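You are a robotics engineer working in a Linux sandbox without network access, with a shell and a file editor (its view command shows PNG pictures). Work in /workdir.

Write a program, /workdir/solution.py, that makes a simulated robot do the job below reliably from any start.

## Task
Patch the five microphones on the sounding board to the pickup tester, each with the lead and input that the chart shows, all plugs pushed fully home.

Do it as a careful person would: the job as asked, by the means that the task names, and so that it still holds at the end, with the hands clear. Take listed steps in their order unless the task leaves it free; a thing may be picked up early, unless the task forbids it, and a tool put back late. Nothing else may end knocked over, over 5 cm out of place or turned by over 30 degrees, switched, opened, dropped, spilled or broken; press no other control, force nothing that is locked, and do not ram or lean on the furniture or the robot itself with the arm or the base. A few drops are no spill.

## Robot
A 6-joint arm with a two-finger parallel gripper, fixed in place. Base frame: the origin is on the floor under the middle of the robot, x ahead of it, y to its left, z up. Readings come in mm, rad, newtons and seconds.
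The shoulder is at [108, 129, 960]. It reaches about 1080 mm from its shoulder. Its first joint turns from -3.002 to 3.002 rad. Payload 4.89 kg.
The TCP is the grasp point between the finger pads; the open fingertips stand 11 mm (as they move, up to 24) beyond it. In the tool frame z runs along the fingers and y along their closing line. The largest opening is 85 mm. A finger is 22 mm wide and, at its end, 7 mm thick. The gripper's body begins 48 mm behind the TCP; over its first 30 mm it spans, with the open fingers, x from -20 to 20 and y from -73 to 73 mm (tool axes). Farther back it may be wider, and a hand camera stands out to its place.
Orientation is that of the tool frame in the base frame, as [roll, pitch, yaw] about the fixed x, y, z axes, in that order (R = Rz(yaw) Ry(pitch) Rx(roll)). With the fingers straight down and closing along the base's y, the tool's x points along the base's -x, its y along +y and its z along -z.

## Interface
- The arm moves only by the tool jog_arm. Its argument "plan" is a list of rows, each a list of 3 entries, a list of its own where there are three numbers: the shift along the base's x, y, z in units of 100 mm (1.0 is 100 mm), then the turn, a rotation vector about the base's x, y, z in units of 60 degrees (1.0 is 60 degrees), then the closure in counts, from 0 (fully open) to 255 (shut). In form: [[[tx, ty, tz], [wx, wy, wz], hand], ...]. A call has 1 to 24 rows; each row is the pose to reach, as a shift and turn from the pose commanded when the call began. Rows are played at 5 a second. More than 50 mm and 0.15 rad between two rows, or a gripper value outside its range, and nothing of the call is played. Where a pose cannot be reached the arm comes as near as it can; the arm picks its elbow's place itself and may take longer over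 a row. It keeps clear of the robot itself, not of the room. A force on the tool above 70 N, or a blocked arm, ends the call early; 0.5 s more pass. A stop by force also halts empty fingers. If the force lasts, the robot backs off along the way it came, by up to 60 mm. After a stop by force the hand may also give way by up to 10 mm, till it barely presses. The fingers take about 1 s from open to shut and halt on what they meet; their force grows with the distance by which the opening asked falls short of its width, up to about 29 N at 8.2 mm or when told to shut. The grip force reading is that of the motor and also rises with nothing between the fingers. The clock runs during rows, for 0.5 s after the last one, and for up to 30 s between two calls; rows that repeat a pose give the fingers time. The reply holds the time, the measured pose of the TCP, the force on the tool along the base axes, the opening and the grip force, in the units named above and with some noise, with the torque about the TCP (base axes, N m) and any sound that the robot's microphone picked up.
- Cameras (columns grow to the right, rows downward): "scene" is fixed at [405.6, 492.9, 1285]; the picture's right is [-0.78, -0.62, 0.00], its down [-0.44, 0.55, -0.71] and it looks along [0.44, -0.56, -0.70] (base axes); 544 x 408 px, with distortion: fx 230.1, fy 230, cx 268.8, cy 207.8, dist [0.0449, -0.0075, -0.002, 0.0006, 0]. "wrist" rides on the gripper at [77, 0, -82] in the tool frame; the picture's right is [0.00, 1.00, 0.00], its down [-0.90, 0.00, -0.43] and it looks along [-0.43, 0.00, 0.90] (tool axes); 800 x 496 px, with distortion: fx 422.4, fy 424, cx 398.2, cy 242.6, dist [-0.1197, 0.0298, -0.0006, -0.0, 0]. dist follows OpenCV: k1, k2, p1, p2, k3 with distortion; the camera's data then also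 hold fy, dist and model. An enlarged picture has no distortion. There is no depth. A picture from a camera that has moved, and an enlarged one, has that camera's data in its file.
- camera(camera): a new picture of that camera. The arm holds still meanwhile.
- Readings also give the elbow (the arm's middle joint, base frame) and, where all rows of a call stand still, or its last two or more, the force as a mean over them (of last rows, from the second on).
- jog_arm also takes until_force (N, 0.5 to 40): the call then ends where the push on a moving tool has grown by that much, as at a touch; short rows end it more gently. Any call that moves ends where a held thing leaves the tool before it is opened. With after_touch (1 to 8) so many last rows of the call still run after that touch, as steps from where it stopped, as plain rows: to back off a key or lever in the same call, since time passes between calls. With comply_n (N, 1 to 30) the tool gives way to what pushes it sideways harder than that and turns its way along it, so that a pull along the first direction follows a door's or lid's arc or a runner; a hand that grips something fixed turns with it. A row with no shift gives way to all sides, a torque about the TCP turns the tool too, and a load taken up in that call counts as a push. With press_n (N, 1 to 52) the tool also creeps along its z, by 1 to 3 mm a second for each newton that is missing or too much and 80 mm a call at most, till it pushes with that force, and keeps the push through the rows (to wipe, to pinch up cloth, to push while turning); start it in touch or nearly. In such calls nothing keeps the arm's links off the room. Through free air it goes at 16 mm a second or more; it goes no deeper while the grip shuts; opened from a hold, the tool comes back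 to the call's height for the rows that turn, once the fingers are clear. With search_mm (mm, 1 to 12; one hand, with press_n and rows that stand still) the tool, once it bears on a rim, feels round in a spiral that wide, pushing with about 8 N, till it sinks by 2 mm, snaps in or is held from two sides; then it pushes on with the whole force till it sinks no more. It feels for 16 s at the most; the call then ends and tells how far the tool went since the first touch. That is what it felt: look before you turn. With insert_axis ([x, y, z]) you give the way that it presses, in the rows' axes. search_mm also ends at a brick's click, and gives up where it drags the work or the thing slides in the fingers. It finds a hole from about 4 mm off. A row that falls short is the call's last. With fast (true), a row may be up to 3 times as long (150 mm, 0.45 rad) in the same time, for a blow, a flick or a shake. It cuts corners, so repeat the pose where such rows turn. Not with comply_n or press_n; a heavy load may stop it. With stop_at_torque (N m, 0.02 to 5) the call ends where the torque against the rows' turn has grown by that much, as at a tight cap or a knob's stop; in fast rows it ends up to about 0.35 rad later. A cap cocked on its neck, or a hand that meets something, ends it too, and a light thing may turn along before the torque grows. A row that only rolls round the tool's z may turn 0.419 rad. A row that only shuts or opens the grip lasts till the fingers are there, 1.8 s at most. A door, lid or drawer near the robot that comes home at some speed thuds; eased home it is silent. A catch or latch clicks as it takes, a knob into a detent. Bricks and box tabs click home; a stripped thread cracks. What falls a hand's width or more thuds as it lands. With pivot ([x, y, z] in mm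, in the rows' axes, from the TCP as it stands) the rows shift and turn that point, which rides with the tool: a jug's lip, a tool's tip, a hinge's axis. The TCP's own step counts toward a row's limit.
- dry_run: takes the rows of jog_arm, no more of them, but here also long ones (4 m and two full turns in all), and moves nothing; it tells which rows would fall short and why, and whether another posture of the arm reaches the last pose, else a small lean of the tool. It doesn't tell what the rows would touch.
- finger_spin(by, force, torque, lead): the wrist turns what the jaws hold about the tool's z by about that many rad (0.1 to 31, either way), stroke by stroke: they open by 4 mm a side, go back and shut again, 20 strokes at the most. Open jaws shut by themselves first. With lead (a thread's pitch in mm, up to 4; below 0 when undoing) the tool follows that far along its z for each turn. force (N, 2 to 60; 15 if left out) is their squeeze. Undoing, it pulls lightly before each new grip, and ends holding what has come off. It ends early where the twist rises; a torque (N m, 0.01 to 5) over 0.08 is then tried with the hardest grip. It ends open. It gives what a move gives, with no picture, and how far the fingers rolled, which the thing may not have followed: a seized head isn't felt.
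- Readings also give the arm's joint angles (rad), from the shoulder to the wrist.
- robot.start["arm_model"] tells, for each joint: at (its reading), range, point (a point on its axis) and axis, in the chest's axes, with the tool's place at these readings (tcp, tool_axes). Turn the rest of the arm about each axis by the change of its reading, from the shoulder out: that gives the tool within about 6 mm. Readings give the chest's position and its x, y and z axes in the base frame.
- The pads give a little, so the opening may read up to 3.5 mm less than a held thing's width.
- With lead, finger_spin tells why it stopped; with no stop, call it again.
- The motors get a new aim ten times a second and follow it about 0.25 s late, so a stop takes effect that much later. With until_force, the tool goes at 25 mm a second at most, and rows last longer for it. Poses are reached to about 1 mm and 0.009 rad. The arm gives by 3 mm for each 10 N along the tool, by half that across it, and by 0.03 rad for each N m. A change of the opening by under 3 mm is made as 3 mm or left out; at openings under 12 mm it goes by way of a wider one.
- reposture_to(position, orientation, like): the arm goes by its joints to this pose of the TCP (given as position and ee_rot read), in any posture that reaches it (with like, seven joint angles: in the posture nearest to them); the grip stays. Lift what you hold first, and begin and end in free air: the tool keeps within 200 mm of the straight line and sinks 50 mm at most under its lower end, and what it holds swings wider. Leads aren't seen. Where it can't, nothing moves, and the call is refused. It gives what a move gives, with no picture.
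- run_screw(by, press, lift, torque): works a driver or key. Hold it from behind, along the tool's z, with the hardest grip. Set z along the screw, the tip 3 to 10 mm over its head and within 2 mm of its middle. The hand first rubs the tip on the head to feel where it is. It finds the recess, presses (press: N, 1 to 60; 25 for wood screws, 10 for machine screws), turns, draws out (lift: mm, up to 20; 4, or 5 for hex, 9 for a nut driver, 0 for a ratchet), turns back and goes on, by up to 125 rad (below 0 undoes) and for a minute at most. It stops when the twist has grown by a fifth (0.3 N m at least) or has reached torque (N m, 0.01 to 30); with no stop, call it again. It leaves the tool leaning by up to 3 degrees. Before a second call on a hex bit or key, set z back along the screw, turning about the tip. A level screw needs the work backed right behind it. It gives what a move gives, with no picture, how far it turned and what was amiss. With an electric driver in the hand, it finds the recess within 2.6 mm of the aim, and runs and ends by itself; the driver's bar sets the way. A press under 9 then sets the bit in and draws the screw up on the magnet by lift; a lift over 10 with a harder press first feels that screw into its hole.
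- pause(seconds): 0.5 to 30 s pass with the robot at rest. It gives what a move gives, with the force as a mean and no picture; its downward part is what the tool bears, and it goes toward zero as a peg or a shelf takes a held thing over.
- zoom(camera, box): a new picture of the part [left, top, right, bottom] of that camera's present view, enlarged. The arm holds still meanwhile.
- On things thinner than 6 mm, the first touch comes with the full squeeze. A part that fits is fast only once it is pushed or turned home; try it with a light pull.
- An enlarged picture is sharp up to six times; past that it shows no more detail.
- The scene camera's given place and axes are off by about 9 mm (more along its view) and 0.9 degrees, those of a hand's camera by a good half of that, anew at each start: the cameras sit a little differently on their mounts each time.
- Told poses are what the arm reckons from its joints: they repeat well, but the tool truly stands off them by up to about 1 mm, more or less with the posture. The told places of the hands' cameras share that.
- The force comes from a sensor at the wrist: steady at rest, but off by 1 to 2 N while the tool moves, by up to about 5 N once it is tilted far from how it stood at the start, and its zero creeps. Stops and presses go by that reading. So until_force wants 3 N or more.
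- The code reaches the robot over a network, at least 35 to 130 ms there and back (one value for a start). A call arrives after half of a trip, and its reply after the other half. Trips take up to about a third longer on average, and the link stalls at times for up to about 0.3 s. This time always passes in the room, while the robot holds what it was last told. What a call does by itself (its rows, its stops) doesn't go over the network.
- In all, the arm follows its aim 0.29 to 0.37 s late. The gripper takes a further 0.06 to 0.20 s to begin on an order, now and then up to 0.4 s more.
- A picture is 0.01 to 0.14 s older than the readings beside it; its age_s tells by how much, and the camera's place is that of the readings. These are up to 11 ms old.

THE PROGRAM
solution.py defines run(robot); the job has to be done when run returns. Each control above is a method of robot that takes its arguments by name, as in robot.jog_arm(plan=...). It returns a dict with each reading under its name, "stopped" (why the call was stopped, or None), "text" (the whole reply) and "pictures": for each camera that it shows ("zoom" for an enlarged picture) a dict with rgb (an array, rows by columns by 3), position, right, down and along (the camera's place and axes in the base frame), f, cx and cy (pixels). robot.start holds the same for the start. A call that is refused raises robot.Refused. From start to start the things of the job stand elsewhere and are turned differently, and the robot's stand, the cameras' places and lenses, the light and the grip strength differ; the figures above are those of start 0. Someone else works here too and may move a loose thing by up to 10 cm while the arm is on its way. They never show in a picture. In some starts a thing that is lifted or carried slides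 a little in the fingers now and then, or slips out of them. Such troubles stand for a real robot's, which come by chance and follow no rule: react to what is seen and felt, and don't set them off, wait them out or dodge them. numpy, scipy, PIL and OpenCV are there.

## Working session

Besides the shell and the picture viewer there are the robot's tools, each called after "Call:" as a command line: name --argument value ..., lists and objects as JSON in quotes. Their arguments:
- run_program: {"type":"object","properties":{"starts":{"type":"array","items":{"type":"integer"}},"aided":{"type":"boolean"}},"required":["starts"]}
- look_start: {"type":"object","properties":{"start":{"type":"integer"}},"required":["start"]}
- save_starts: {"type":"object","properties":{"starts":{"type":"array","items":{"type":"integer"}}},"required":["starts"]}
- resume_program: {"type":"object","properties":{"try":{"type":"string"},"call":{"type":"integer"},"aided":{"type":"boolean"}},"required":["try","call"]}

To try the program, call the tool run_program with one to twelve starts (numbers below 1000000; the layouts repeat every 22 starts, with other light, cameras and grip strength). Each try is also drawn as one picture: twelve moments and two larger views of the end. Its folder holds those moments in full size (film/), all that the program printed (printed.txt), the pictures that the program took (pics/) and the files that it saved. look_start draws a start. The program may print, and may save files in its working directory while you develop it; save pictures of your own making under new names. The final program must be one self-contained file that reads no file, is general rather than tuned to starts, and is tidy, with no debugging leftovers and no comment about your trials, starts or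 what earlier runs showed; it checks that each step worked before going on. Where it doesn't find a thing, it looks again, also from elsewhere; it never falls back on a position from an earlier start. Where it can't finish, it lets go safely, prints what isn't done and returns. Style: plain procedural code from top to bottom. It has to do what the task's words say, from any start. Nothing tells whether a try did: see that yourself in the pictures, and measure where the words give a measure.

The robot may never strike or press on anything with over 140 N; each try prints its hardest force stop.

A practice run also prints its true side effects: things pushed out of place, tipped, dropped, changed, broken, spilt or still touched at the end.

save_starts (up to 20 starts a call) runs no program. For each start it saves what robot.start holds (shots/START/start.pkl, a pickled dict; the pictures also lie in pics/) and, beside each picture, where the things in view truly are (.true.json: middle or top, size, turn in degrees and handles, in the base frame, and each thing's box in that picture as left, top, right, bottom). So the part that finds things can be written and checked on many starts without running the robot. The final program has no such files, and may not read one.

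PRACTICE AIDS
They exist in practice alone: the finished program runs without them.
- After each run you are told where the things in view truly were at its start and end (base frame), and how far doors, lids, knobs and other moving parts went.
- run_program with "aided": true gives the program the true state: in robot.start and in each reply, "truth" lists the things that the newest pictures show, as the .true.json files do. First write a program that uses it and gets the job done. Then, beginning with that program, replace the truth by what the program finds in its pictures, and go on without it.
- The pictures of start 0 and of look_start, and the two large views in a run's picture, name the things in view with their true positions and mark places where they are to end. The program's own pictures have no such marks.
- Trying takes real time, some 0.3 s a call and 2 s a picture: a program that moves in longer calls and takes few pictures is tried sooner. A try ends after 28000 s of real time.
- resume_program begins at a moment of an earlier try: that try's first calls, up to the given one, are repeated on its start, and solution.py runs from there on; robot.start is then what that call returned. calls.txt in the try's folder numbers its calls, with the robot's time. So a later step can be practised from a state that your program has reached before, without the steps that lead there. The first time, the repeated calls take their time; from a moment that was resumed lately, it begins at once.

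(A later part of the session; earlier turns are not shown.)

Call:
run_program --starts '[118,125,130,123,121,127,128,117,112,119,122,126]'

```text
start 118: the program ran to its end; ended at 1542 s after 778 calls; force stops 0; side effects: none; picture: runs/025_start118/film.png
truly, at the start (base frame, mm): red patch lead middle [697.0, 362.0, 743.0]; red jack plug middle [530.0, 194.0, 747.0], turned -49.0 degrees; red jack plug middle [865.0, 528.0, 747.0], turned -49.0 degrees; white patch lead middle [752.0, 314.0, 743.0]; white jack plug middle [591.0, 141.0, 747.0], turned -47.0 degrees; white jack plug middle [915.0, 485.0, 747.0], turned -47.0 degrees; green patch lead middle [603.0, 407.0, 743.0]; green jack plug middle [447.0, 229.0, 747.0], turned -46.0 degrees; green jack plug middle [760.0, 583.0, 747.0], turned -45.0 degrees; yellow patch lead middle [716.0, 337.0, 743.0]; yellow jack plug middle [550.0, 169.0, 747.0], turned -49.0 degrees; yellow jack plug middle [884.0, 504.0, 747.0], turned -49.0 degrees; blue patch lead middle [664.0, 397.0, 743.0]; blue jack plug middle [505.0, 222.0, 747.0], turned -47.0 degrees; blue jack plug middle [825.0, 571.0, 747.0], turned -46.0 degrees; patch chart middle [457.0, 683.0, 873.0], turned 61.0 degrees
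truly, at the end (base frame, mm): red patch lead middle [613.0, 349.0, 764.0]; red jack plug middle [435.0, 304.0, 786.0], turned 50.0 degrees; red jack plug middle [659.0, 529.0, 786.0], turned 44.0 degrees; white patch lead middle [631.0, 335.0, 762.0]; white jack plug middle [466.0, 335.0, 786.0], turned 51.0 degrees; white jack plug middle [631.0, 500.0, 786.0], turned 44.0 degrees; green patch lead middle [672.0, 439.0, 759.0]; green jack plug middle [497.0, 366.0, 786.0], turned -166.0 degrees; green jack plug middle [744.0, 613.0, 786.0], turned -135.0 degrees; yellow patch lead middle [691.0, 393.0, 762.0]; yellow jack plug middle [528.0, 397.0, 786.0], turned 56.0 degrees; yellow jack plug middle [688.0, 557.0, 786.0], turned 29.0 degrees; blue patch lead middle [678.0, 426.0, 775.0]; blue jack plug middle [559.0, 428.0, 786.0], turned 45.0 degrees; blue jack plug middle [716.0, 585.0, 786.0], turned -131.0 degrees; piezo ring middle [890.0, 715.0, 747.0], turned 45.0 degrees
sockets seen in 7 pictures, misfit 0.11 mm
the green plug stands 12.0 mm out of the tester
green lead is in the tester
the green plug stands 11.1 mm out of the board
green lead is in the board
the blue plug stands 11.8 mm out of the tester
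blue lead is in the tester
trying again: the plug does not lie straight in the fingers
trying again: the plug does not lie straight in the fingers
trying again: the plug does not lie straight in the fingers
trying again: the plug does not lie straight in the fingers
trying again: the plug has not stayed in its socket
trying again: the plug does not lie straight in the fingers
trying again: the plug does not lie straight in the fingers
trying again: the plug does not lie straight in the fingers
trying again: the plug does not lie straight in the fingers
trying again: the plug has not stayed in its socket
trying again: the plug does not show where it was
trying again: the fingers did not get the cord
the red plug stands 11.7 mm out of the board
red lead is in the board
the red plug stands 11.8 mm out of the tester
red lead is in the tester
trying again: the fingers did not get the cord
the blue plug stands 12.6 mm out of the board
blue lead is in the board
the white plug stands 11.2 mm out of the board
white lead is in the board
the white plug stands 11.4 mm out of the tester
white lead is in the tester
the yellow plug stands 11.7 mm out of the tester
yellow lead is in the tester
the yellow plug stands 11.3 mm out of the board
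yellow lead is in the board
all five microphones are patched

start 125: the program ran to its end; ended at 1071 s after 546 calls; force stops 0; side effects: none; picture: runs/025_start125/film.png
truly, at the start (base frame, mm): red patch lead middle [584.0, 469.0, 743.0]; red jack plug middle [418.0, 302.0, 747.0], turned -49.0 degrees; red jack plug middle [752.0, 636.0, 747.0], turned -49.0 degrees; white patch lead middle [656.0, 407.0, 743.0]; white jack plug middle [489.0, 239.0, 747.0], turned -49.0 degrees; white jack plug middle [824.0, 573.0, 747.0], turned -49.0 degrees; green patch lead middle [545.0, 533.0, 743.0]; green jack plug middle [379.0, 364.0, 747.0], turned -49.0 degrees; green jack plug middle [712.0, 700.0, 747.0], turned -48.0 degrees; yellow patch lead middle [623.0, 453.0, 743.0]; yellow jack plug middle [461.0, 280.0, 747.0], turned -47.0 degrees; yellow jack plug middle [785.0, 625.0, 747.0], turned -47.0 degrees; blue patch lead middle [558.0, 496.0, 743.0]; blue jack plug middle [391.0, 328.0, 747.0], turned -49.0 degrees; blue jack plug middle [726.0, 662.0, 747.0], turned -49.0 degrees
truly, at the end (base frame, mm): red patch lead middle [487.0, 456.0, 762.0]; red jack plug middle [328.0, 410.0, 786.0], turned 47.0 degrees; red jack plug middle [553.0, 635.0, 786.0], turned 46.0 degrees; white patch lead middle [513.0, 506.0, 767.0]; white jack plug middle [360.0, 441.0, 786.0], turned 52.0 degrees; white jack plug middle [525.0, 606.0, 786.0], turned 45.0 degrees; green patch lead middle [566.0, 545.0, 762.0]; green jack plug middle [391.0, 472.0, 786.0], turned 45.0 degrees; green jack plug middle [638.0, 719.0, 786.0], turned 44.0 degrees; yellow patch lead middle [586.0, 501.0, 761.0]; yellow jack plug middle [422.0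, 503.0, 786.0], turned 46.0 degrees; yellow jack plug middle [582.0, 663.0, 786.0], turned -135.0 degrees; blue patch lead middle [573.0, 581.0, 794.0]; blue jack plug middle [453.0, 534.0, 786.0], turned 46.0 degrees; blue jack plug middle [610.0, 691.0, 786.0], turned -122.0 degrees; piezo ring middle [784.0, 821.0, 747.0], turned 45.0 degrees
sockets seen in 7 pictures, misfit 0.08 mm
trying again: the arm was stopped: stopped in row 2: the held thing left the tool; the commanded pose is now the measured one
the green plug stands 12.5 mm out of the tester
green lead is in the tester
the green plug stands 11.6 mm out of the board
green lead is in the board
the blue plug stands 12.4 mm out of the tester
blue lead is in the tester
the blue plug stands 12.0 mm out of the board
blue lead is in the board
the red plug stands 11.7 mm out of the board
red lead is in the board
trying again: the plug does not lie straight in the fingers
the red plug stands 12.2 mm out of the tester
red lead is in the tester
the red plug stands 3.9 mm out of the tester
the yellow plug stands 12.1 mm out of the tester
yellow lead is in the tester
the yellow plug stands 12.0 mm out of the board
yellow lead is in the board
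the white plug stands 12.0 mm out of the board
white lead is in the board
the white plug stands 13.1 mm out of the tester
white lead is in the tester
the red plug stands 3.8 mm out of the tester
all five microphones are patched

start 130: the program ran to its end; ended at 877 s after 443 calls; force stops 0; side effects: none; picture: runs/025_start130/film.png
truly, at the start (base frame, mm): red patch lead middle [612.0, 423.0, 743.0]; red jack plug middle [449.0, 252.0, 747.0], turned -48.0 degrees; red jack plug middle [777.0, 593.0, 747.0], turned -48.0 degrees; white patch lead middle [664.0, 362.0, 743.0]; white jack plug middle [489.0, 202.0, 747.0], turned -52.0 degrees; white jack plug middle [839.0, 520.0, 747.0], turned -51.0 degrees; green patch lead middle [581.0, 518.0, 743.0]; green jack plug middle [409.0, 356.0, 747.0], turned -51.0 degrees; green jack plug middle [755.0, 679.0, 747.0], turned -51.0 degrees; yellow patch lead middle [638.0, 399.0, 743.0]; yellow jack plug middle [472.0, 231.0, 747.0], turned -49.0 degrees; yellow jack plug middle [806.0, 566.0, 747.0], turned -49.0 degrees; blue patch lead middle [591.0, 462.0, 743.0]; blue jack plug middle [423.0, 295.0, 747.0], turned -50.0 degrees; blue jack plug middle [760.0, 628.0, 747.0], turned -49.0 degrees
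truly, at the end (base frame, mm): red patch lead middle [538.0, 419.0, 760.0]; red jack plug middle [364.0, 374.0, 786.0], turned -138.0 degrees; red jack plug middle [589.0, 599.0, 786.0], turned 45.0 degrees; white patch lead middle [560.0, 404.0, 764.0]; white jack plug middle [395.0, 405.0, 786.0], turned 45.0 degrees; white jack plug middle [560.0, 571.0, 786.0], turned 45.0 degrees; green patch lead middle [606.0, 506.0, 769.0]; green jack plug middle [426.0, 437.0, 786.0], turned 46.0 degrees; green jack plug middle [673.0, 684.0, 786.0], turned -134.0 degrees; yellow patch lead middle [621.0, 464.0, 763.0]; yellow jack plug middle [457.0, 468.0, 786.0], turned 46.0 degrees; yellow jack plug middle [617.0, 628.0, 786.0], turned 42.0 degrees; blue patch lead middle [652.0, 494.0, 763.0]; blue jack plug middle [488.0, 499.0, 786.0], turned 45.0 degrees; blue jack plug middle [645.0, 656.0, 786.0], turned 31.0 degrees; piezo ring middle [820.0, 786.0, 747.0], turned 45.0 degrees
sockets seen in 7 pictures, misfit 0.05 mm
the green plug stands 12.0 mm out of the tester
green lead is in the tester
the green plug stands 12.2 mm out of the board
green lead is in the board
the blue plug stands 12.5 mm out of the tester
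blue lead is in the tester
the blue plug stands 12.4 mm out of the board
blue lead is in the board
the red plug stands 12.3 mm out of the board
red lead is in the board
the red plug stands 12.3 mm out of the tester
red lead is in the tester
the yellow plug stands 12.6 mm out of the tester
yellow lead is in the tester
the yellow plug stands 12.0 mm out of the board
yellow lead is in the board
the white plug stands 12.3 mm out of the board
white lead is in the board
the white plug stands 12.0 mm out of the tester
white lead is in the tester
all five microphones are patched

start 123: the program ran to its end; ended at 1060 s after 512 calls; force stops 0; side effects: none; picture: runs/025_start123/film.png
truly, at the start (base frame, mm): red patch lead middle [640.0, 448.0, 743.0]; red jack plug middle [472.0, 282.0, 747.0], turned -50.0 degrees; red jack plug middle [809.0, 613.0, 747.0], turned -49.0 degrees; white patch lead middle [661.0, 366.0, 743.0]; white jack plug middle [502.0, 192.0, 747.0], turned -47.0 degrees; white jack plug middle [822.0, 540.0, 747.0], turned -46.0 degrees; green patch lead middle [574.0, 524.0, 743.0]; green jack plug middle [414.0, 349.0, 747.0], turned -47.0 degrees; yellow patch lead middle [646.0, 408.0, 743.0]; yellow jack plug middle [479.0, 240.0, 747.0], turned -49.0 degrees; yellow jack plug middle [813.0, 575.0, 747.0], turned -49.0 degrees; blue patch lead middle [585.0, 464.0, 743.0]; blue jack plug middle [417.0, 298.0, 747.0], turned -50.0 degrees
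truly, at the end (base frame, mm): red patch lead middle [544.0, 419.0, 767.0]; red jack plug middle [364.0, 374.0, 786.0], turned 45.0 degrees; red jack plug middle [589.0, 599.0, 786.0], turned 45.0 degrees; white patch lead middle [560.0, 405.0, 764.0]; white jack plug middle [395.0, 406.0, 786.0], turned 50.0 degrees; white jack plug middle [560.0, 571.0, 786.0], turned 44.0 degrees; green patch lead middle [604.0, 508.0, 766.0]; green jack plug middle [426.0, 437.0, 786.0], turned 47.0 degrees; green jack plug middle [673.0, 684.0, 786.0], turned -134.0 degrees; yellow patch lead middle [619.0, 463.0, 762.0]; yellow jack plug middle [457.0, 468.0, 786.0], turned 46.0 degrees; yellow jack plug middle [617.0, 628.0, 786.0], turned 40.0 degrees; blue patch lead middle [652.0, 505.0, 757.0]; blue jack plug middle [488.0, 499.0, 786.0], turned 48.0 degrees; blue jack plug middle [645.0, 656.0, 786.0], turned -13.0 degrees; piezo ring middle [819.0, 786.0, 747.0], turned 45.0 degrees
sockets seen in 7 pictures, misfit 0.09 mm
the green plug stands 12.8 mm out of the tester
green lead is in the tester
the green plug stands 12.6 mm out of the board
green lead is in the board
the blue plug stands 12.4 mm out of the tester
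blue lead is in the tester
the blue plug stands 12.3 mm out of the board
blue lead is in the board
the red plug stands 12.2 mm out of the board
red lead is in the board
the red plug stands 12.6 mm out of the tester
red lead is in the tester
the yellow plug stands 12.6 mm out of the tester
yellow lead is in the tester
the yellow plug stands 12.0 mm out of the board
yellow lead is in the board
the white plug stands 12.1 mm out of the board
white lead is in the board
the white plug stands 12.0 mm out of the tester
white lead is in the tester
all five microphones are patched

start 121: the program ran to its end; ended at 898 s after 439 calls; force stops 0; side effects: none; picture: runs/025_start121/film.png
truly, at the start (base frame, mm): red patch lead middle [544.0, 354.0, 743.0]; red jack plug middle [377.0, 187.0, 747.0], turned -49.0 degrees; red jack plug middle [713.0, 519.0, 747.0], turned -49.0 degrees; white patch lead middle [599.0, 310.0, 743.0]; white jack plug middle [436.0, 138.0, 747.0], turned -48.0 degrees; white jack plug middle [763.0, 480.0, 747.0], turned -47.0 degrees; green patch lead middle [518.0, 480.0, 743.0]; green jack plug middle [376.0, 291.0, 747.0], turned -41.0 degrees; yellow patch lead middle [567.0, 331.0, 743.0]; yellow jack plug middle [398.0, 165.0, 747.0], turned -50.0 degrees; yellow jack plug middle [736.0, 496.0, 747.0], turned -49.0 degrees; blue patch lead middle [550.0, 425.0, 743.0]; blue jack plug middle [392.0, 249.0, 747.0], turned -46.0 degrees; blue jack plug middle [710.0, 599.0, 747.0], turned -46.0 degrees; patch chart middle [307.0, 721.0, 873.0], turned 52.0 degrees
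truly, at the end (base frame, mm): red patch lead middle [472.0, 353.0, 761.0]; red jack plug middle [293.0, 304.0, 786.0], turned 48.0 degrees; red jack plug middle [518.0, 528.0, 786.0], turned 43.0 degrees; white patch lead middle [490.0, 334.0, 765.0]; white jack plug middle [324.0, 335.0, 786.0], turned 53.0 degrees; white jack plug middle [490.0, 500.0, 786.0], turned 45.0 degrees; green patch lead middle [532.0, 437.0, 765.0]; green jack plug middle [355.0, 366.0, 786.0], turned 72.0 degrees; green jack plug middle [603.0, 613.0, 786.0], turned -133.0 degrees; yellow patch lead middle [548.0, 392.0, 762.0]; yellow jack plug middle [386.0, 397.0, 786.0], turned 47.0 degrees; yellow jack plug middle [546.0, 557.0, 786.0], turned -121.0 degrees; blue patch lead middle [545.0, 417.0, 766.0]; blue jack plug middle [418.0, 428.0, 786.0], turned 46.0 degrees; blue jack plug middle [575.0, 585.0, 786.0], turned 42.0 degrees; piezo ring middle [749.0, 715.0, 747.0], turned 45.0 degrees
sockets seen in 6 pictures, misfit 0.15 mm
the green plug stands 12.2 mm out of the board
green lead is in the board
the green plug stands 12.0 mm out of the tester
green lead is in the tester
the blue plug stands 11.9 mm out of the tester
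blue lead is in the tester
the blue plug stands 12.0 mm out of the board
blue lead is in the board
the red plug stands 11.8 mm out of the board
red lead is in the board
the red plug stands 12.7 mm out of the tester
red lead is in the tester
the yellow plug stands 12.2 mm out of the tester
yellow lead is in the tester
the yellow plug stands 11.7 mm out of the board
yellow lead is in the board
the white plug stands 11.8 mm out of the board
white lead is in the board
the white plug stands 11.9 mm out of the tester
white lead is in the tester
all five microphones are patched

start 127: the program ran to its end; ended at 881 s after 445 calls; force stops 0; side effects: none; picture: runs/025_start127/film.png
truly, at the start (base frame, mm): red patch lead middle [616.0, 366.0, 743.0]; red jack plug middle [451.0, 197.0, 747.0], turned -49.0 degrees; red jack plug middle [783.0, 533.0, 747.0], turned -48.0 degrees; white patch lead middle [730.0, 353.0, 743.0]; white jack plug middle [564.0, 185.0, 747.0], turned -49.0 degrees; white jack plug middle [898.0, 520.0, 747.0], turned -49.0 degrees; green patch lead middle [541.0, 448.0, 743.0]; green jack plug middle [379.0, 277.0, 747.0], turned -48.0 degrees; green jack plug middle [705.0, 619.0, 747.0], turned -47.0 degrees; yellow patch lead middle [649.0, 296.0, 743.0]; yellow jack plug middle [491.0, 120.0, 747.0], turned -46.0 degrees; yellow jack plug middle [808.0, 471.0, 747.0], turned -46.0 degrees; blue patch lead middle [593.0, 390.0, 743.0]; blue jack plug middle [427.0, 222.0, 747.0], turned -49.0 degrees; blue jack plug middle [761.0, 556.0, 747.0], turned -49.0 degrees; patch chart middle [301.0, 590.0, 873.0], turned 44.0 degrees
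truly, at the end (base frame, mm): red patch lead middle [544.0, 353.0, 763.0]; red jack plug middle [364.0, 304.0, 786.0], turned 70.0 degrees; red jack plug middle [589.0, 529.0, 786.0], turned 45.0 degrees; white patch lead middle [562.0, 335.0, 765.0]; white jack plug middle [395.0, 335.0, 786.0], turned 80.0 degrees; white jack plug middle [561.0, 500.0, 786.0], turned 45.0 degrees; green patch lead middle [603.0, 435.0, 770.0]; green jack plug middle [426.0, 366.0, 786.0], turned -136.0 degrees; green jack plug middle [674.0, 613.0, 786.0], turned 44.0 degrees; yellow patch lead middle [622.0, 394.0, 762.0]; yellow jack plug middle [457.0, 397.0, 786.0], turned 48.0 degrees; yellow jack plug middle [617.0, 557.0, 786.0], turned -127.0 degrees; blue patch lead middle [616.0, 416.0, 769.0]; blue jack plug middle [488.0, 428.0, 786.0], turned 46.0 degrees; blue jack plug middle [645.0, 585.0, 786.0], turned 36.0 degrees; piezo ring middle [820.0, 715.0, 747.0], turned 45.0 degrees
sockets seen in 7 pictures, misfit 0.15 mm
the green plug stands 11.4 mm out of the board
green lead is in the board
the green plug stands 11.4 mm out of the tester
green lead is in the tester
the blue plug stands 11.3 mm out of the tester
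blue lead is in the tester
the blue plug stands 11.8 mm out of the board
blue lead is in the board
the red plug stands 12.3 mm out of the board
red lead is in the board
the red plug stands 11.4 mm out of the tester
red lead is in the tester
the yellow plug stands 11.3 mm out of the tester
yellow lead is in the tester
the yellow plug stands 11.7 mm out of the board
yellow lead is in the board
the white plug stands 12.4 mm out of the board
white lead is in the board
the white plug stands 11.2 mm out of the tester
white lead is in the tester
all five microphones are patched

start 128: the program ran to its end; ended at 833 s after 419 calls; force stops 0; side effects: none; picture: runs/025_start128/film.png
truly, at the start (base frame, mm): red patch lead middle [580.0, 324.0, 743.0]; red jack plug middle [418.0, 151.0, 747.0], turned -47.0 degrees; white patch lead middle [705.0, 318.0, 743.0]; white jack plug middle [538.0, 153.0, 747.0], turned -52.0 degrees; white jack plug middle [862.0, 491.0, 747.0], turned -48.0 degrees; green patch lead middle [522.0, 379.0, 743.0]; green jack plug middle [348.0, 218.0, 747.0], turned -52.0 degrees; green jack plug middle [697.0, 537.0, 747.0], turned -51.0 degrees; yellow patch lead middle [627.0, 259.0, 744.0]; yellow jack plug middle [451.0, 100.0, 747.0], turned 128.0 degrees; yellow jack plug middle [814.0, 403.0, 747.0], turned -50.0 degrees; blue patch lead middle [486.0, 398.0, 743.0]; blue jack plug middle [311.0, 239.0, 747.0], turned -52.0 degrees; blue jack plug middle [662.0, 557.0, 747.0], turned -51.0 degrees
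truly, at the end (base frame, mm): red patch lead middle [510.0, 322.0, 762.0]; red jack plug middle [553.0, 493.0, 786.0], turned 43.0 degrees; white patch lead middle [526.0, 299.0, 765.0]; white jack plug middle [360.0, 300.0, 786.0], turned 55.0 degrees; white jack plug middle [525.0, 465.0, 786.0], turned 45.0 degrees; green patch lead middle [570.0, 400.0, 768.0]; green jack plug middle [391.0, 331.0, 786.0], turned 47.0 degrees; green jack plug middle [638.0, 578.0, 786.0], turned 40.0 degrees; yellow patch lead middle [562.0, 348.0, 764.0]; yellow jack plug middle [422.0, 362.0, 786.0], turned 45.0 degrees; yellow jack plug middle [582.0, 521.0, 786.0], turned 45.0 degrees; blue patch lead middle [583.0, 381.0, 765.0]; blue jack plug middle [453.0, 393.0, 786.0], turned 50.0 degrees; blue jack plug middle [610.0, 550.0, 786.0], turned -134.0 degrees; piezo ring middle [784.0, 680.0, 747.0], turned 45.0 degrees; patch chart middle [355.0, 646.0, 873.0], turned 55.0 degrees
sockets seen in 6 pictures, misfit 0.09 mm
the blue plug stands 12.0 mm out of the tester
blue lead is in the tester
the blue plug stands 11.5 mm out of the board
blue lead is in the board
the green plug stands 12.9 mm out of the tester
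green lead is in the tester
the green plug stands 11.5 mm out of the board
green lead is in the board
the yellow plug stands 11.9 mm out of the tester
yellow lead is in the tester
the yellow plug stands 12.1 mm out of the board
yellow lead is in the board
the red plug stands 12.6 mm out of the board
red lead is in the board
the red plug stands 11.6 mm out of the tester
red lead is in the tester
the white plug stands 11.7 mm out of the board
white lead is in the board
the white plug stands 11.6 mm out of the tester
white lead is in the tester
all five microphones are patched

start 117: the program ran to its end; ended at 883 s after 463 calls; force stops 0; side effects: none; picture: runs/025_start117/film.png
truly, at the start (base frame, mm): red patch lead middle [608.0, 280.0, 743.0]; red jack plug middle [438.0, 115.0, 747.0], turned -50.0 degrees; red jack plug middle [779.0, 443.0, 747.0], turned -50.0 degrees; white patch lead middle [662.0, 215.0, 743.0]; white jack plug middle [494.0, 62.0, 747.0], turned -32.0 degrees; white jack plug middle [833.0, 372.0, 747.0], turned -39.0 degrees; green patch lead middle [541.0, 388.0, 743.0]; green jack plug middle [367.0, 227.0, 747.0], turned -52.0 degrees; yellow patch lead middle [721.0, 294.0, 744.0]; yellow jack plug middle [582.0, 106.0, 747.0], turned 152.0 degrees; yellow jack plug middle [886.0, 462.0, 747.0], turned -40.0 degrees; blue patch lead middle [583.0, 313.0, 743.0]; blue jack plug middle [420.0, 142.0, 747.0], turned -48.0 degrees; blue jack plug middle [747.0, 484.0, 747.0], turned -47.0 degrees
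truly, at the end (base frame, mm): red patch lead middle [545.0, 287.0, 762.0]; red jack plug middle [364.0, 233.0, 786.0], turned 86.0 degrees; red jack plug middle [589.0, 458.0, 786.0], turned 43.0 degrees; white patch lead middle [562.0, 264.0, 765.0]; white jack plug middle [395.0, 264.0, 786.0], turned 52.0 degrees; white jack plug middle [560.0, 430.0, 786.0], turned 44.0 degrees; green patch lead middle [603.0, 365.0, 768.0]; green jack plug middle [426.0, 295.0, 786.0], turned -139.0 degrees; green jack plug middle [673.0, 543.0, 786.0], turned -134.0 degrees; yellow patch lead middle [597.0, 312.0, 764.0]; yellow jack plug middle [457.0, 326.0, 786.0], turned 45.0 degrees; yellow jack plug middle [617.0, 486.0, 786.0], turned 45.0 degrees; blue patch lead middle [618.0, 345.0, 766.0]; blue jack plug middle [488.0, 357.0, 786.0], turned 46.0 degrees; blue jack plug middle [645.0, 515.0, 786.0], turned 43.0 degrees; piezo ring middle [819.0, 644.0, 747.0], turned 45.0 degrees
sockets seen in 6 pictures, misfit 0.09 mm
trying again: the arm was stopped: stopped in row 1: the force on the tool changed by as much as was asked; the commanded pose now lies on the row's line, as far along as the tool got
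the green plug stands 12.3 mm out of the tester
green lead is in the tester
trying again: something lies in the way of the fingers
the green plug stands 12.3 mm out of the board
green lead is in the board
the blue plug stands 12.4 mm out of the tester
blue lead is in the tester
trying again: something lies in the way of the fingers
the blue plug stands 12.1 mm out of the board
blue lead is in the board
the yellow plug stands 12.0 mm out of the board
yellow lead is in the board
the yellow plug stands 12.2 mm out of the tester
yellow lead is in the tester
the red plug stands 11.9 mm out of the board
red lead is in the board
trying again: something lies in the way of the fingers
the red plug stands 12.7 mm out of the tester
red lead is in the tester
the white plug stands 11.3 mm out of the board
white lead is in the board
the white plug stands 11.8 mm out of the tester
white lead is in the tester
all five microphones are patched

start 112: the program ran to its end; ended at 955 s after 495 calls; force stops 0; side effects: none; picture: runs/025_start112/film.png
truly, at the start (base frame, mm): red patch lead middle [639.0, 379.0, 743.0]; red jack plug middle [475.0, 209.0, 747.0], turned -48.0 degrees; white patch lead middle [725.0, 344.0, 743.0]; white jack plug middle [560.0, 174.0, 747.0], turned -48.0 degrees; white jack plug middle [890.0, 513.0, 747.0], turned -48.0 degrees; green patch lead middle [638.0, 502.0, 743.0]; green jack plug middle [479.0, 330.0, 747.0], turned -44.0 degrees; yellow patch lead middle [686.0, 366.0, 743.0]; yellow jack plug middle [529.0, 190.0, 747.0], turned -46.0 degrees; yellow jack plug middle [845.0, 542.0, 747.0], turned -46.0 degrees; blue patch lead middle [637.0, 531.0, 744.0]; blue jack plug middle [462.0, 384.0, 747.0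], turned -36.0 degrees
truly, at the end (base frame, mm): red patch lead middle [580.0, 388.0, 761.0]; red jack plug middle [399.0, 339.0, 786.0], turned 73.0 degrees; red jack plug middle [624.0, 564.0, 786.0], turned 44.0 degrees; white patch lead middle [581.0, 423.0, 774.0]; white jack plug middle [430.0, 370.0, 786.0], turned 53.0 degrees; white jack plug middle [596.0, 536.0, 786.0], turned 45.0 degrees; green patch lead middle [642.0, 471.0, 769.0]; green jack plug middle [461.0, 401.0, 786.0], turned 46.0 degrees; green jack plug middle [709.0, 649.0, 786.0], turned 44.0 degrees; yellow patch lead middle [655.0, 428.0, 762.0]; yellow jack plug middle [492.0, 432.0, 786.0], turned 45.0 degrees; yellow jack plug middle [652.0, 592.0, 786.0], turned 41.0 degrees; blue patch lead middle [651.0, 455.0, 761.0]; blue jack plug middle [524.0, 464.0, 786.0], turned 98.0 degrees; blue jack plug middle [680.0, 621.0, 786.0], turned -128.0 degrees; patch chart middle [454.0, 736.0, 873.0], turned 39.0 degrees
sockets seen in 7 pictures, misfit 0.08 mm
the blue plug stands 12.9 mm out of the tester
blue lead is in the tester
trying again: the plug does not lie straight in the fingers
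the blue plug stands 12.1 mm out of the board
blue lead is in the board
the green plug stands 11.5 mm out of the board
green lead is in the board
the green plug stands 12.9 mm out of the tester
green lead is in the tester
the red plug stands 12.0 mm out of the board
red lead is in the board
the red plug stands 13.0 mm out of the tester
red lead is in the tester
the yellow plug stands 12.0 mm out of the tester
yellow lead is in the tester
the yellow plug stands 12.1 mm out of the board
yellow lead is in the board
the white plug stands 12.2 mm out of the board
white lead is in the board
the white plug stands 13.5 mm out of the tester
white lead is in the tester
all five microphones are patched

start 119: the program ran to its end; ended at 1224 s after 621 calls; force stops 0; side effects: none; picture: runs/025_start119/film.png
truly, at the start (base frame, mm): red patch lead middle [620.0, 428.0, 743.0]; red jack plug middle [451.0, 262.0, 747.0], turned -50.0 degrees; red jack plug middle [790.0, 592.0, 747.0], turned -49.0 degrees; white patch lead middle [716.0, 395.0, 743.0]; white jack plug middle [551.0, 225.0, 747.0], turned -49.0 degrees; white jack plug middle [883.0, 563.0, 747.0], turned -48.0 degrees; green patch lead middle [564.0, 524.0, 743.0]; green jack plug middle [385.0, 369.0, 747.0], turned -54.0 degrees; green jack plug middle [744.0, 677.0, 747.0], turned -53.0 degrees; yellow patch lead middle [671.0, 410.0, 743.0]; yellow jack plug middle [501.0, 245.0, 747.0], turned -50.0 degrees; yellow jack plug middle [842.0, 573.0, 747.0], turned -50.0 degrees; blue patch lead middle [593.0, 460.0, 743.0]; blue jack plug middle [427.0, 292.0, 747.0], turned -49.0 degrees; blue jack plug middle [761.0, 627.0, 747.0], turned -49.0 degrees; patch chart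 middle [350.0, 721.0, 873.0], turned 52.0 degrees
truly, at the end (base frame, mm): red patch lead middle [543.0, 424.0, 761.0]; red jack plug middle [364.0, 374.0, 786.0], turned 96.0 degrees; red jack plug middle [589.0, 599.0, 786.0], turned 44.0 degrees; white patch lead middle [668.0, 465.0, 744.0]; white jack plug middle [515.0, 293.0, 747.0], turned -50.0 degrees; white jack plug middle [737.0, 683.0, 747.0], turned 175.0 degrees; green patch lead middle [598.0, 509.0, 764.0]; green jack plug middle [674.0, 684.0, 786.0], turned -139.0 degrees; yellow patch lead middle [620.0, 464.0, 763.0]; yellow jack plug middle [457.0, 468.0, 786.0], turned -154.0 degrees; yellow jack plug middle [617.0, 627.0, 786.0], turned 44.0 degrees; blue patch lead middle [615.0, 488.0, 766.0]; blue jack plug middle [488.0, 499.0, 786.0], turned 46.0 degrees; blue jack plug middle [645.0, 656.0, 786.0], turned 37.0 degrees; piezo ring middle [820.0, 786.0, 747.0], turned 45.0 degrees; red scrap tray middle [763.0, 863.0, 752.0], turned 45.0 degrees
sockets seen in 7 pictures, misfit 0.12 mm
the green plug stands 12.6 mm out of the tester
green lead is in the tester
the green plug stands 12.7 mm out of the board
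green lead is in the board
the blue plug stands 12.3 mm out of the tester
blue lead is in the tester
the blue plug stands 12.8 mm out of the board
blue lead is in the board
the red plug stands 12.2 mm out of the board
red lead is in the board
the red plug stands 12.5 mm out of the tester
red lead is in the tester
the yellow plug stands 12.5 mm out of the board
yellow lead is in the board
trying again: the plug does not show where it was
trying again: the plug does not show where it was
trying again: the plug does not show where it was
the yellow plug stands 12.4 mm out of the tester
yellow lead is in the tester
trying again: the plug does not show where it was
trying again: the plug does not show where it was
trying again: the plug does not show where it was
trying again: the plug does not show where it was
trying again: the plug does not show where it was
trying again: the plug does not show where it was
trying again: the plug does not show where it was
trying again: the plug does not show where it was
trying again: the plug does not show where it was
trying again: the plug does not show where it was
trying again: the plug does not show where it was
trying again: the plug does not show where it was
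trying again: the plug does not show where it was
trying again: the plug does not show where it was
trying again: the plug does not show where it was
trying again: the plug does not show where it was
trying again: the plug does not show where it was
trying again: the plug does not show where it was
trying again: the plug does not show where it was
trying again: the plug does not show where it was
trying again: the plug does not show where it was
trying again: the plug does not show where it was
trying again: the plug does not show where it was
trying again: the plug does not show where it was
trying again: the plug does not show where it was
not done: white lead to the board, white lead to the tester

start 122: the program ran to its end; ended at 3564 s after 1929 calls; force stops 0; side effects: none; picture: runs/025_start122/film.png
truly, at the start (base frame, mm): red patch lead middle [775.0, 382.0, 743.0]; red jack plug middle [609.0, 214.0, 747.0], turned -49.0 degrees; red jack plug middle [942.0, 549.0, 747.0], turned -49.0 degrees; white patch lead middle [773.0, 271.0, 743.0]; white jack plug middle [608.0, 102.0, 747.0], turned -49.0 degrees; white jack plug middle [940.0, 439.0, 747.0], turned -48.0 degrees; green patch lead middle [684.0, 438.0, 743.0]; green jack plug middle [534.0, 255.0, 747.0], turned -44.0 degrees; green jack plug middle [836.0, 619.0, 747.0], turned -43.0 degrees; yellow patch lead middle [728.0, 286.0, 743.0]; yellow jack plug middle [559.0, 120.0, 747.0], turned -50.0 degrees; yellow jack plug middle [899.0, 449.0, 747.0], turned -50.0 degrees; blue patch lead middle [685.0, 348.0, 743.0]; blue jack plug middle [522.0, 177.0, 747.0], turned -48.0 degrees; blue jack plug middle [849.0, 518.0, 747.0], turned -48.0 degrees
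truly, at the end (base frame, mm): red patch lead middle [651.0, 320.0, 763.0]; red jack plug middle [470.0, 268.0, 786.0], turned 106.0 degrees; red jack plug middle [695.0, 493.0, 786.0], turned -134.0 degrees; white patch lead middle [668.0, 293.0, 762.0]; white jack plug middle [501.0, 299.0, 786.0], turned 52.0 degrees; white jack plug middle [675.0, 456.0, 786.0], turned 44.0 degrees; green patch lead middle [711.0, 395.0, 765.0]; green jack plug middle [532.0, 331.0, 786.0], turned 73.0 degrees; green jack plug middle [789.0, 569.0, 785.0], turned 41.0 degrees; yellow patch lead middle [727.0, 358.0, 762.0]; yellow jack plug middle [563.0, 362.0, 786.0], turned 46.0 degrees; yellow jack plug middle [723.0, 522.0, 786.0], turned 25.0 degrees; blue patch lead middle [726.0, 381.0, 764.0]; blue jack plug middle [594.0, 393.0, 786.0], turned 46.0 degrees; blue jack plug middle [760.0, 541.0, 786.0], turned 9.0 degrees; piezo ring middle [925.0, 680.0, 747.0], turned 45.0 degrees
n plug stands 13.2 mm out of the tester
trying again: the fingers did not get the plug
the green plug stands 13.2 mm out of the tester
trying again: the fingers did not get the plug
the green plug stands 13.3 mm out of the tester
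trying again: the fingers did not get the plug
the green plug stands 13.2 mm out of the tester
trying again: the fingers did not get the plug
the green plug stands 13.2 mm out of the tester
trying again: the fingers did not get the plug
the green plug stands 13.3 mm out of the tester
trying again: the fingers did not get the plug
the green plug stands 13.1 mm out of the tester
trying again: the fingers did not get the plug
the green plug stands 13.3 mm out of the tester
trying again: the fingers did not get the plug
the green plug stands 13.4 mm out of the tester
trying again: the fingers did not get the plug
the green plug stands 13.2 mm out of the tester
trying again: the fingers did not get the plug
the green plug stands 13.1 mm out of the tester
trying again: the fingers did not get the plug
the green plug stands 13.5 mm out of the tester
trying again: the fingers did not get the plug
the green plug stands 13.2 mm out of the tester
trying again: the fingers did not get the plug
the green plug stands 13.3 mm out of the tester
trying again: the fingers did not get the plug
the green plug stands 13.2 mm out of the tester
trying again: the fingers did not get the plug
the green plug stands 13.1 mm out of the tester
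trying again: the fingers did not get the plug
the green plug stands 13.2 mm out of the tester
trying again: the fingers did not get the plug
the green plug stands 13.2 mm out of the tester
trying again: the fingers did not get the plug
the green plug stands 13.2 mm out of the tester
trying again: the fingers did not get the plug
the green plug stands 13.1 mm out of the tester
trying again: the fingers did not get the plug
the green plug stands 13.5 mm out of the tester
trying again: the fingers did not get the plug
the green plug stands 13.3 mm out of the tester
trying again: the fingers did not get the plug
the green plug stands 13.2 mm out of the tester
trying again: the fingers did not get the plug
the green plug stands 13.2 mm out of the tester
trying again: the fingers did not get the plug
the green plug stands 13.5 mm out of the tester
trying again: the fingers did not get the plug
the green plug stands 13.2 mm out of the tester
trying again: the fingers did not get the plug
not done: the last check of the plugs

start 126: the program ran to its end; ended at 933 s after 464 calls; force stops 0; side effects: none; picture: runs/025_start126/film.png
truly, at the start (base frame, mm): red patch lead middle [619.0, 363.0, 743.0]; red jack plug middle [453.0, 196.0, 747.0], turned -49.0 degrees; red jack plug middle [787.0, 530.0, 747.0], turned -49.0 degrees; white patch lead middle [693.0, 313.0, 743.0]; white jack plug middle [532.0, 140.0, 747.0], turned -47.0 degrees; green patch lead middle [572.0, 436.0, 743.0]; green jack plug middle [410.0, 267.0, 747.0], turned 126.0 degrees; yellow patch lead middle [638.0, 323.0, 743.0]; yellow jack plug middle [478.0, 149.0, 747.0], turned -47.0 degrees; yellow jack plug middle [799.0, 496.0, 747.0], turned -46.0 degrees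; blue patch lead middle [605.0, 442.0, 745.0]; blue jack plug middle [403.0, 323.0, 747.0], turned -53.0 degrees; blue jack plug middle [764.0, 604.0, 747.0], turned 153.0 degrees; patch chart middle [335.0, 559.0, 873.0], turned 45.0 degrees
truly, at the end (base frame, mm): red patch lead middle [545.0, 354.0, 762.0]; red jack plug middle [364.0, 304.0, 786.0], turned 170.0 degrees; red jack plug middle [589.0, 529.0, 786.0], turned 44.0 degrees; white patch lead middle [561.0, 335.0, 764.0]; white jack plug middle [395.0, 335.0, 786.0], turned 53.0 degrees; white jack plug middle [560.0, 500.0, 786.0], turned 45.0 degrees; green patch lead middle [605.0, 436.0, 767.0]; green jack plug middle [426.0, 366.0, 786.0], turned 46.0 degrees; green jack plug middle [673.0, 613.0, 786.0], turned 44.0 degrees; yellow patch lead middle [616.0, 389.0, 762.0]; yellow jack plug middle [457.0, 397.0, 786.0], turned 58.0 degrees; yellow jack plug middle [617.0, 557.0, 786.0], turned 40.0 degrees; blue patch lead middle [622.0, 425.0, 761.0]; blue jack plug middle [488.0, 428.0, 786.0], turned -136.0 degrees; blue jack plug middle [645.0, 585.0, 786.0], turned -135.0 degrees; piezo ring middle [820.0, 715.0, 747.0], turned 45.0 degrees
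sockets seen in 7 pictures, misfit 0.13 mm
the blue plug stands 11.9 mm out of the tester
blue lead is in the tester
the blue plug stands 11.9 mm out of the board
blue lead is in the board
the green plug stands 12.2 mm out of the tester
green lead is in the tester
the green plug stands 12.1 mm out of the board
green lead is in the board
the red plug stands 12.3 mm out of the board
red lead is in the board
the red plug stands 11.8 mm out of the tester
red lead is in the tester
the yellow plug stands 11.8 mm out of the tester
yellow lead is in the tester
the yellow plug stands 11.6 mm out of the board
yellow lead is in the board
the white plug stands 11.8 mm out of the board
white lead is in the board
the white plug stands 11.8 mm out of the tester
white lead is in the tester
all five microphones are patched
```

```bash
cd /workdir && grep -v '^socket\|push' runs/025_start122/log.txt | head -120
```

```text
hides {}
seen g(-175,-60) r(-152,-143) b(-241,-109) y(-253,-175) y(195,-182) w(-231,-222) b(208,-99) r(296,-142) g(270,-20) w(216,-219)
== green board 0 49.2
grasp (0, 10, 0, 49) 30.0 3.7
down -0.3 [-0.2, 0.0, 0.4]
width 13.6
held [0.1, -0.1, -0.4, -0.4] [4.3, 12.8, 8.5, 7.6] tip [-0.4, 0.0, 0.9] misfit 0.4
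enter 0 0 5.2 1.8
down -0.3 [-0.4, 0.0, -0.5]
width 14.0
hides {('green', 'blue'): 74}
seen r(-152,-143) y(-253,-174) w(-234,-222) b(-241,-109) y(195,-182) g(230,-24) b(208,-99) r(295,-142) w(216,-219)
== green tester 0 126.6
hides {('green', 'blue'): 77}
seen r(-153,-143) y(-253,-175) w(-232,-222) b(-241,-108) y(195,-182) g(230,-25) b(209,-99) r(296,-142) w(217,-219)
== green tester 3 135.7
tug [196.0, -45.7] [139.6, -78.1] 20.0 10.9
down 1.6 [-0.3, -1.2, 2.8]
down 1.2 [0.2, -2.2, 4.6]
drawn 1.6 [-0.5, 0.2, 18.7] [0.0, -0.6, -0.9]
drawn 1.6 [-17.1, -62.5, 18.6] [0.0, -0.1, -1.5]
hides {('yellow', 'white'): 31, ('green', 'blue'): 28}
seen w(-231,-222) y(-253,-175) b(-241,-108) g(166,-45) y(195,-182) b(208,-99) r(-153,-153) r(292,-144) w(220,-219)
== green tester 0 176.2
grasp (0, 10, 0, 49) 20.0 3.7
down 0.5 [-0.4, -0.6, -0.4]
width 14.0
held [-1.6, -1.7, -1.8, -1.8] [4.0, 10.4, 8.1, 6.3] tip [1.4, 0.0, 0.7] misfit 0.1
enter 0 0 5.8 1.9
down 30.3 [0.1, 0.1, 0.0]
down 14.1 [0.3, 0.4, 0.3]
width 0.0
TROUBLE the fingers did not get the plug
hides {('yellow', 'white'): 17}
seen y(-253,-174) b(-242,-109) w(-235,-222) r(-154,-152) y(195,-182) b(208,-99) r(292,-144) w(216,-219)
== blue tester 0 241.9
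grasp (0, 10, 0, 46) 20.0 3.7
down -0.3 [0.2, -0.1, 0.6]
width 13.6
held [-1.6, -1.8, -2.1, -2.2] [4.6, 7.5, 9.5, 7.4] tip [1.4, 0.0, 0.7] misfit 0.1
enter 0 0 6.1 0.5
down 34.9 [0.4, 0.3, -0.6]
down 16.0 [0.4, 0.0, -0.5]
width 0.0
TROUBLE the fingers did not get the plug
hides {('yellow', 'white'): 27}
seen r(-154,-152) y(195,-182) y(-254,-175) w(-234,-222) b(-202,-101) r(292,-144) w(220,-219)
== blue board 0 306.7
grasp (0, 10, 0, 49) 50.0 3.7
down -0.1 [0.5, 0.5, 0.0]
width 14.0
held [0.2, -0.0, -0.2, -0.3] [4.2, 11.3, 9.2, 8.3] tip [-0.3, 0.0, 0.3] misfit 0.1
enter 0 0 5.8 0.8
down -0.3 [0.0, 0.0, -0.4]
width 14.0
hides {('yellow', 'white'): 15}
seen y(-253,-177) w(-231,-222) y(195,-189) r(-153,-152) r(293,-144) w(220,-219)
== red board 0 382.8
grasp (0, 10, 0, 49) 20.0 3.7
down 0.4 [0.4, 0.3, 0.1]
width 13.6
held [0.6, 0.4, 0.2, 0.2] [3.9, 14.1, 9.8, 8.9] tip [-0.6, 0.0, 0.1] misfit 0.1
enter 0 0 6.3 0.9
down -0.2 [0.0, 0.1, -0.6]
width 14.0
hides {}
seen y(-254,-177) y(195,-189) w(-233,-222) w(217,-219) r(150,-144)
== red tester 0 454.2
grasp (0, 0, -5, 46) 20.0 2.6
down -0.3 [-0.5, 1.0, 1.0]
width 14.0
held [-3.0, -3.1, -5.0, -5.8] [5.1, 9.9, 10.3, 6.9] tip [4.0, -0.0, -2.5] misfit 0.6
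enter 0 0 6.1 1.9
down -0.2 [-0.1, -0.1, -0.3]
width 14.0
down 28.0 [0.1, -0.1, 0.1]
down 9.2 [-0.4, 0.0, 0.0]
width 0.0
TROUBLE the fingers did not get the plug
hides {}
seen y(-253,-177) w(-231,-222) y(195,-189) w(220,-219)
== yellow tester 0 547.6
grasp (0, 10, 0, 49) 20.0 3.7
down -0.1 [-0.1, -0.1, 0.8]
width 13.6
held [-1.5, -1.6, -1.9, -2.0] [4.2, 9.7, 11.3, 9.6] tip [1.5, 0.0, 0.4] misfit 0.2
enter 0 0 6.2 0.4
down 0.4 [-0.1, 0.0, -0.4]
width 14.0
down 25.6 [0.0, -0.1, -0.2]
down 6.9 [0.7, 0.0, -0.3]
width 0.0
TROUBLE the fingers did not get the plug
hides {}
seen y(-233,-205) w(-231,-222) w(217,-219)
== yellow board 0 639.2
hides {}
seen y(-233,-205) w(-231,-221) w(219,-219)
== yellow board 3 650.7
tug [-191.4, -196.4] [-181.0, -157.8] 20.0 12.5
down 0.1 [0.5, -0.1, 0.4]
drawn 2.8 [0.6, 0.2, 20.0] [0.4, 0.0, -0.8]
drawn 2.8 [-19.7, 35.1, 19.8] [0.5, -0.4, 0.0]
hides {}
seen y(-224,-168) w(-231,-222) w(220,-218)
== yellow board 0 691.0
grasp (0, 10, 0, 49) 50.0 3.7
down 0.1 [0.6, -0.2, 0.3]
width 14.0
held [0.4, 0.2, -0.0, -0.1] [4.3, 9.7, 11.4, 10.2] tip [-0.5, 0.0, 0.4] misfit 0.2
enter 0 0 6.5 0.9
down 0.3 [0.5, -0.1, 0.1]
width 14.0
hides {}
seen w(-235,-222) w(220,-218)
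== white board 0 765.6
grasp (0, 10, 0, 49) 50.0 3.7
down -0.3 [0.7, -0.1, 0.7]
width 14.0
held [1.1, 1.0, -0.2, -0.8] [3.8, 5.0, 12.7, 10.9] tip [-0.7, -0.0, -1.1] misfit 0.3
```

```bash
cd /workdir && grep -v '^socket\|push' runs/025_start119/log.txt | tail -n +55 | head -70; cat hv.py ov2.py t25.py
```

```text
down 0.6 [0.1, -0.6, 0.3]
width 13.6
held [0.4, 0.4, 0.2, 0.0] [4.2, 11.7, 9.4, 6.7] tip [-0.2, 0.0, -0.5] misfit 0.1
enter 0 0 5.8 1.9
down -0.0 [0.2, -1.2, 0.6]
width 13.9
hides {}
seen y(-204,-196) y(245,-205)
== yellow board 0 494.4
grasp (0, 10, 0, 49) 50.0 3.7
down 0.4 [0.4, -1.4, 0.6]
width 13.6
held [0.5, 0.3, 0.1, -0.1] [4.4, 9.2, 11.0, 8.0] tip [-0.4, 0.0, -0.3] misfit 0.2
enter 0 0 6.1 2.0
down 0.0 [-0.2, -1.2, 0.5]
width 13.6
hides {}
seen y(212,-31)
== yellow tester 0 568.5
TROUBLE the plug does not show where it was
hides {}
seen y(212,-32)
== yellow tester 1 575.8
TROUBLE the plug does not show where it was
hides {}
seen y(212,-32)
== yellow tester 2 583.1
TROUBLE the plug does not show where it was
hides {}
seen y(211,-32)
== yellow tester 3 590.4
tug [124.7, -108.8] [65.1, -212.9] 20.0 7.6
down 0.4 [0.7, -0.9, 0.6]
drawn 3.5 [-0.2, -0.1, 19.8] [0.7, -0.9, -0.3]
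drawn 3.2 [31.0, -116.1, 20.8] [-0.1, -0.7, -0.8]
hides {}
seen y(258,-97)
== yellow tester 0 638.4
grasp (0, 15, 0, 46) 50.0 3.0
down 0.3 [0.4, -1.6, -0.4]
width 13.6
held [-0.5, -0.5, -0.7, -0.9] [3.7, 9.2, 12.2, 9.3] tip [0.7, 0.0, -0.3] misfit 0.1
enter 0 0 6.2 1.8
down 0.2 [0.5, -1.5, 0.2]
width 13.6
hides {}
seen
== white board 0 715.3
hides {}
seen
== white tester 0 730.5
hides {}
seen
== white board 3 745.7
tug [226.7, -242.5] [226.2, -82.5] 130.0 -29.3
down 0.5 [0.6, -0.9, 0.4]
drawn 6.4 [-0.5, 0.1, 129.8] [1.1, -0.6, -1.0]
drawn 6.4 [-112.6, 113.5, 130.5] [0.7, -1.4, -0.2]
hides {}
seen w(273,-88)
== white tester 0 800.3
TROUBLE the plug does not show where it was
hides {}
seen w(275,-87)
== white tester 1 807.6
TROUBLE the plug does not show where it was
hides {}
seen w(275,-87)
== white tester 2 814.9
TROUBLE the plug does not show where it was
# hv.py run:index ... : in-hand pictures
from dev import *
import sys
ims=[]; C={}
for a in sys.argv[1:]:
    run,t=a.split(':'); 
    if run not in C: C[run]=[k for k in keeps('runs/'+run) if k['tag']=='held']
    k=min(C[run],key=lambda k:abs(k['now']['time']-float(t)))
    im=k['view']['rgb']; h,w=im.shape[:2]; im=np.ascontiguousarray(cv2.resize(im[:,w//2-h//3:w//2+h//3],(300,450)))
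    cv2.putText(im,'%s t%d'%(run[4:],k['now']['time']),(3,20),0,0.5,(255,0,255),1); ims.append(im)
    v=corrected(dict(k['view'],told=k['mount']),k['correction']); sh,st=find_marks(v,*k['hold'],12); print(a,sh,st)
save('hv.png',tile(ims,5))
# ov2.py run t0 t1 : straight overviews that differ from each other
from dev import *
import sys
ims=[]
for a in sys.argv[1:]:
  run,t0,t1=a.split(':'); last=None
  K=[k for k in keeps('runs/'+run) if k['tag']=='patch' and k['patch'][2]==230]
  for i in range(len(K)//2):
    k,l=K[2*i],K[2*i+1]; w=level(facing(k)); r=np.cross(w,UP)
    if not float(t0)<=k['now']['time']<=float(t1) or abs(pose_of(k['now'])[1][:,0]@r)>0.2 and abs(pose_of(k['now'])[1][:,1]@w)>0.2: continue
    pts=grid(bench_point(k,0,-115,3),r,-w,370,175,1.6)
    A,B=sample(k['view'],pts),sample(l['view'],pts); A[:,231:]=B[:,231:]
    if last is not None and (abs(cv2.GaussianBlur(A-last,(0,0),2)).max(2)>40).sum()<60: continue
    last=A.copy(); A=np.ascontiguousarray(A); cv2.putText(A,'%s t%d'%(run[4:],k['now']['time']),(3,213),0,0.5,(255,0,255),2); ims.append(A)
print(len(ims)); save('a.png',tile(ims[:12],3))
from dev import *
import sys
run=sys.argv[1]
K=[k for k in keeps('runs/'+run) if k['tag']=='patch']
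for t in sys.argv[2:]:
  for k in K:
    if abs(k['now']['time']-float(t))<1:
        m,a,hl,hw=k['patch']; pts=grid(m,a,np.cross(a,UP),hl,hw,1.0)
        P=find_plugs(k['view'],pts,beside_devices(k,pts,0))
        print(t,hl,' '.join('%s(%.0f,%.0f,%.0f)%.2f'%(p['colour'][0],*bench_offsets(k,p['middle']),wrap(azimuth_of(p['along'])-facing(k))/DEG,p['score']) for p in sorted(P,key=lambda p:-p['score']) if p['score']>0.2))
```

```bash
cd /workdir && cat dev.py && grep '^seen' runs/025_start119/log.txt | head -8; python3 ov2.py 025_start119:0:900
```

```text
import glob, json, os, time
for _f in sorted(glob.glob('/workdir/src/[a-z]_*.py')): exec(compile(open(_f).read(),_f,'exec'))
np.set_printoptions(precision=2,suppress=True,linewidth=200)
def loadpic(f):
    c=json.load(open(f.replace('.png','.json')))
    c['rgb']=cv2.imread(f)[...,::-1].copy(); return c
def lv(f,corr=np.zeros(6)): return make_view(loadpic(f),np.array(corr,float))
def save(f,im): cv2.imwrite('/workdir/v/'+f,np.clip(im,0,255).astype(np.uint8)[...,::-1] if im.ndim==3 else np.clip(im,0,255).astype(np.uint8))
def tile(ims,cols):
    h=max(i.shape[0] for i in ims);w=max(i.shape[1] for i in ims)
    M=np.zeros(((len(ims)+cols-1)//cols*h,cols*w,3),np.uint8)
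    for k,i in enumerate(ims): M[k//cols*h:k//cols*h+i.shape[0],k%cols*w:k%cols*w+i.shape[1]]=np.clip(i if i.ndim==3 else i[...,None],0,255)
    return M
import pickle
def keeps(run):
    out=[]
    with open(run+'/keep.pkl','rb') as f:
        while True:
            try: out.append(pickle.load(f))
            except EOFError: break
    Z=[(f,json.load(open(f))) for f in sorted(glob.glob(run+'/pics/*zoom.json'))]
    for k in out:
        if 'view' in k:
            v=k['view']
            f=min(Z,key=lambda z:np.linalg.norm(np.array(z[1]['position'])-v['told'][0])+abs(z[1]['cx']-v['centre'][0])+abs(z[1]['cy']-v['centre'][1]))[0]
            v['rgb']=np.float32(cv2.imread(f.replace('.json','.png'))[...,::-1]); k['file']=f
    return out
def log(*a): print(*[np.round(x, 1).tolist() if isinstance(x, (np.ndarray, list, float, np.floating)) else x for x in a])
def keep(*a,**k): pass
seen b(225,-111) b(-222,-111) g(249,-62) r(222,-155) r(-228,-147) g(-199,-28) y(-206,-195) y(245,-204) w(-186,-245)
seen b(225,-110) r(223,-154) b(-222,-110) r(-229,-148) g(-166,-48) y(-206,-196) y(245,-205)
seen b(-222,-111) b(225,-111) r(222,-154) r(-228,-148) y(-205,-196) y(245,-204)
seen r(222,-154) b(-209,-107) r(-228,-148) y(-206,-195) y(245,-204)
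seen r(222,-154) r(-228,-148) y(-204,-196) y(245,-205)
seen r(156,-178) y(-205,-196) y(245,-205)
seen y(-204,-196) y(245,-205)
seen y(212,-31)
12
```

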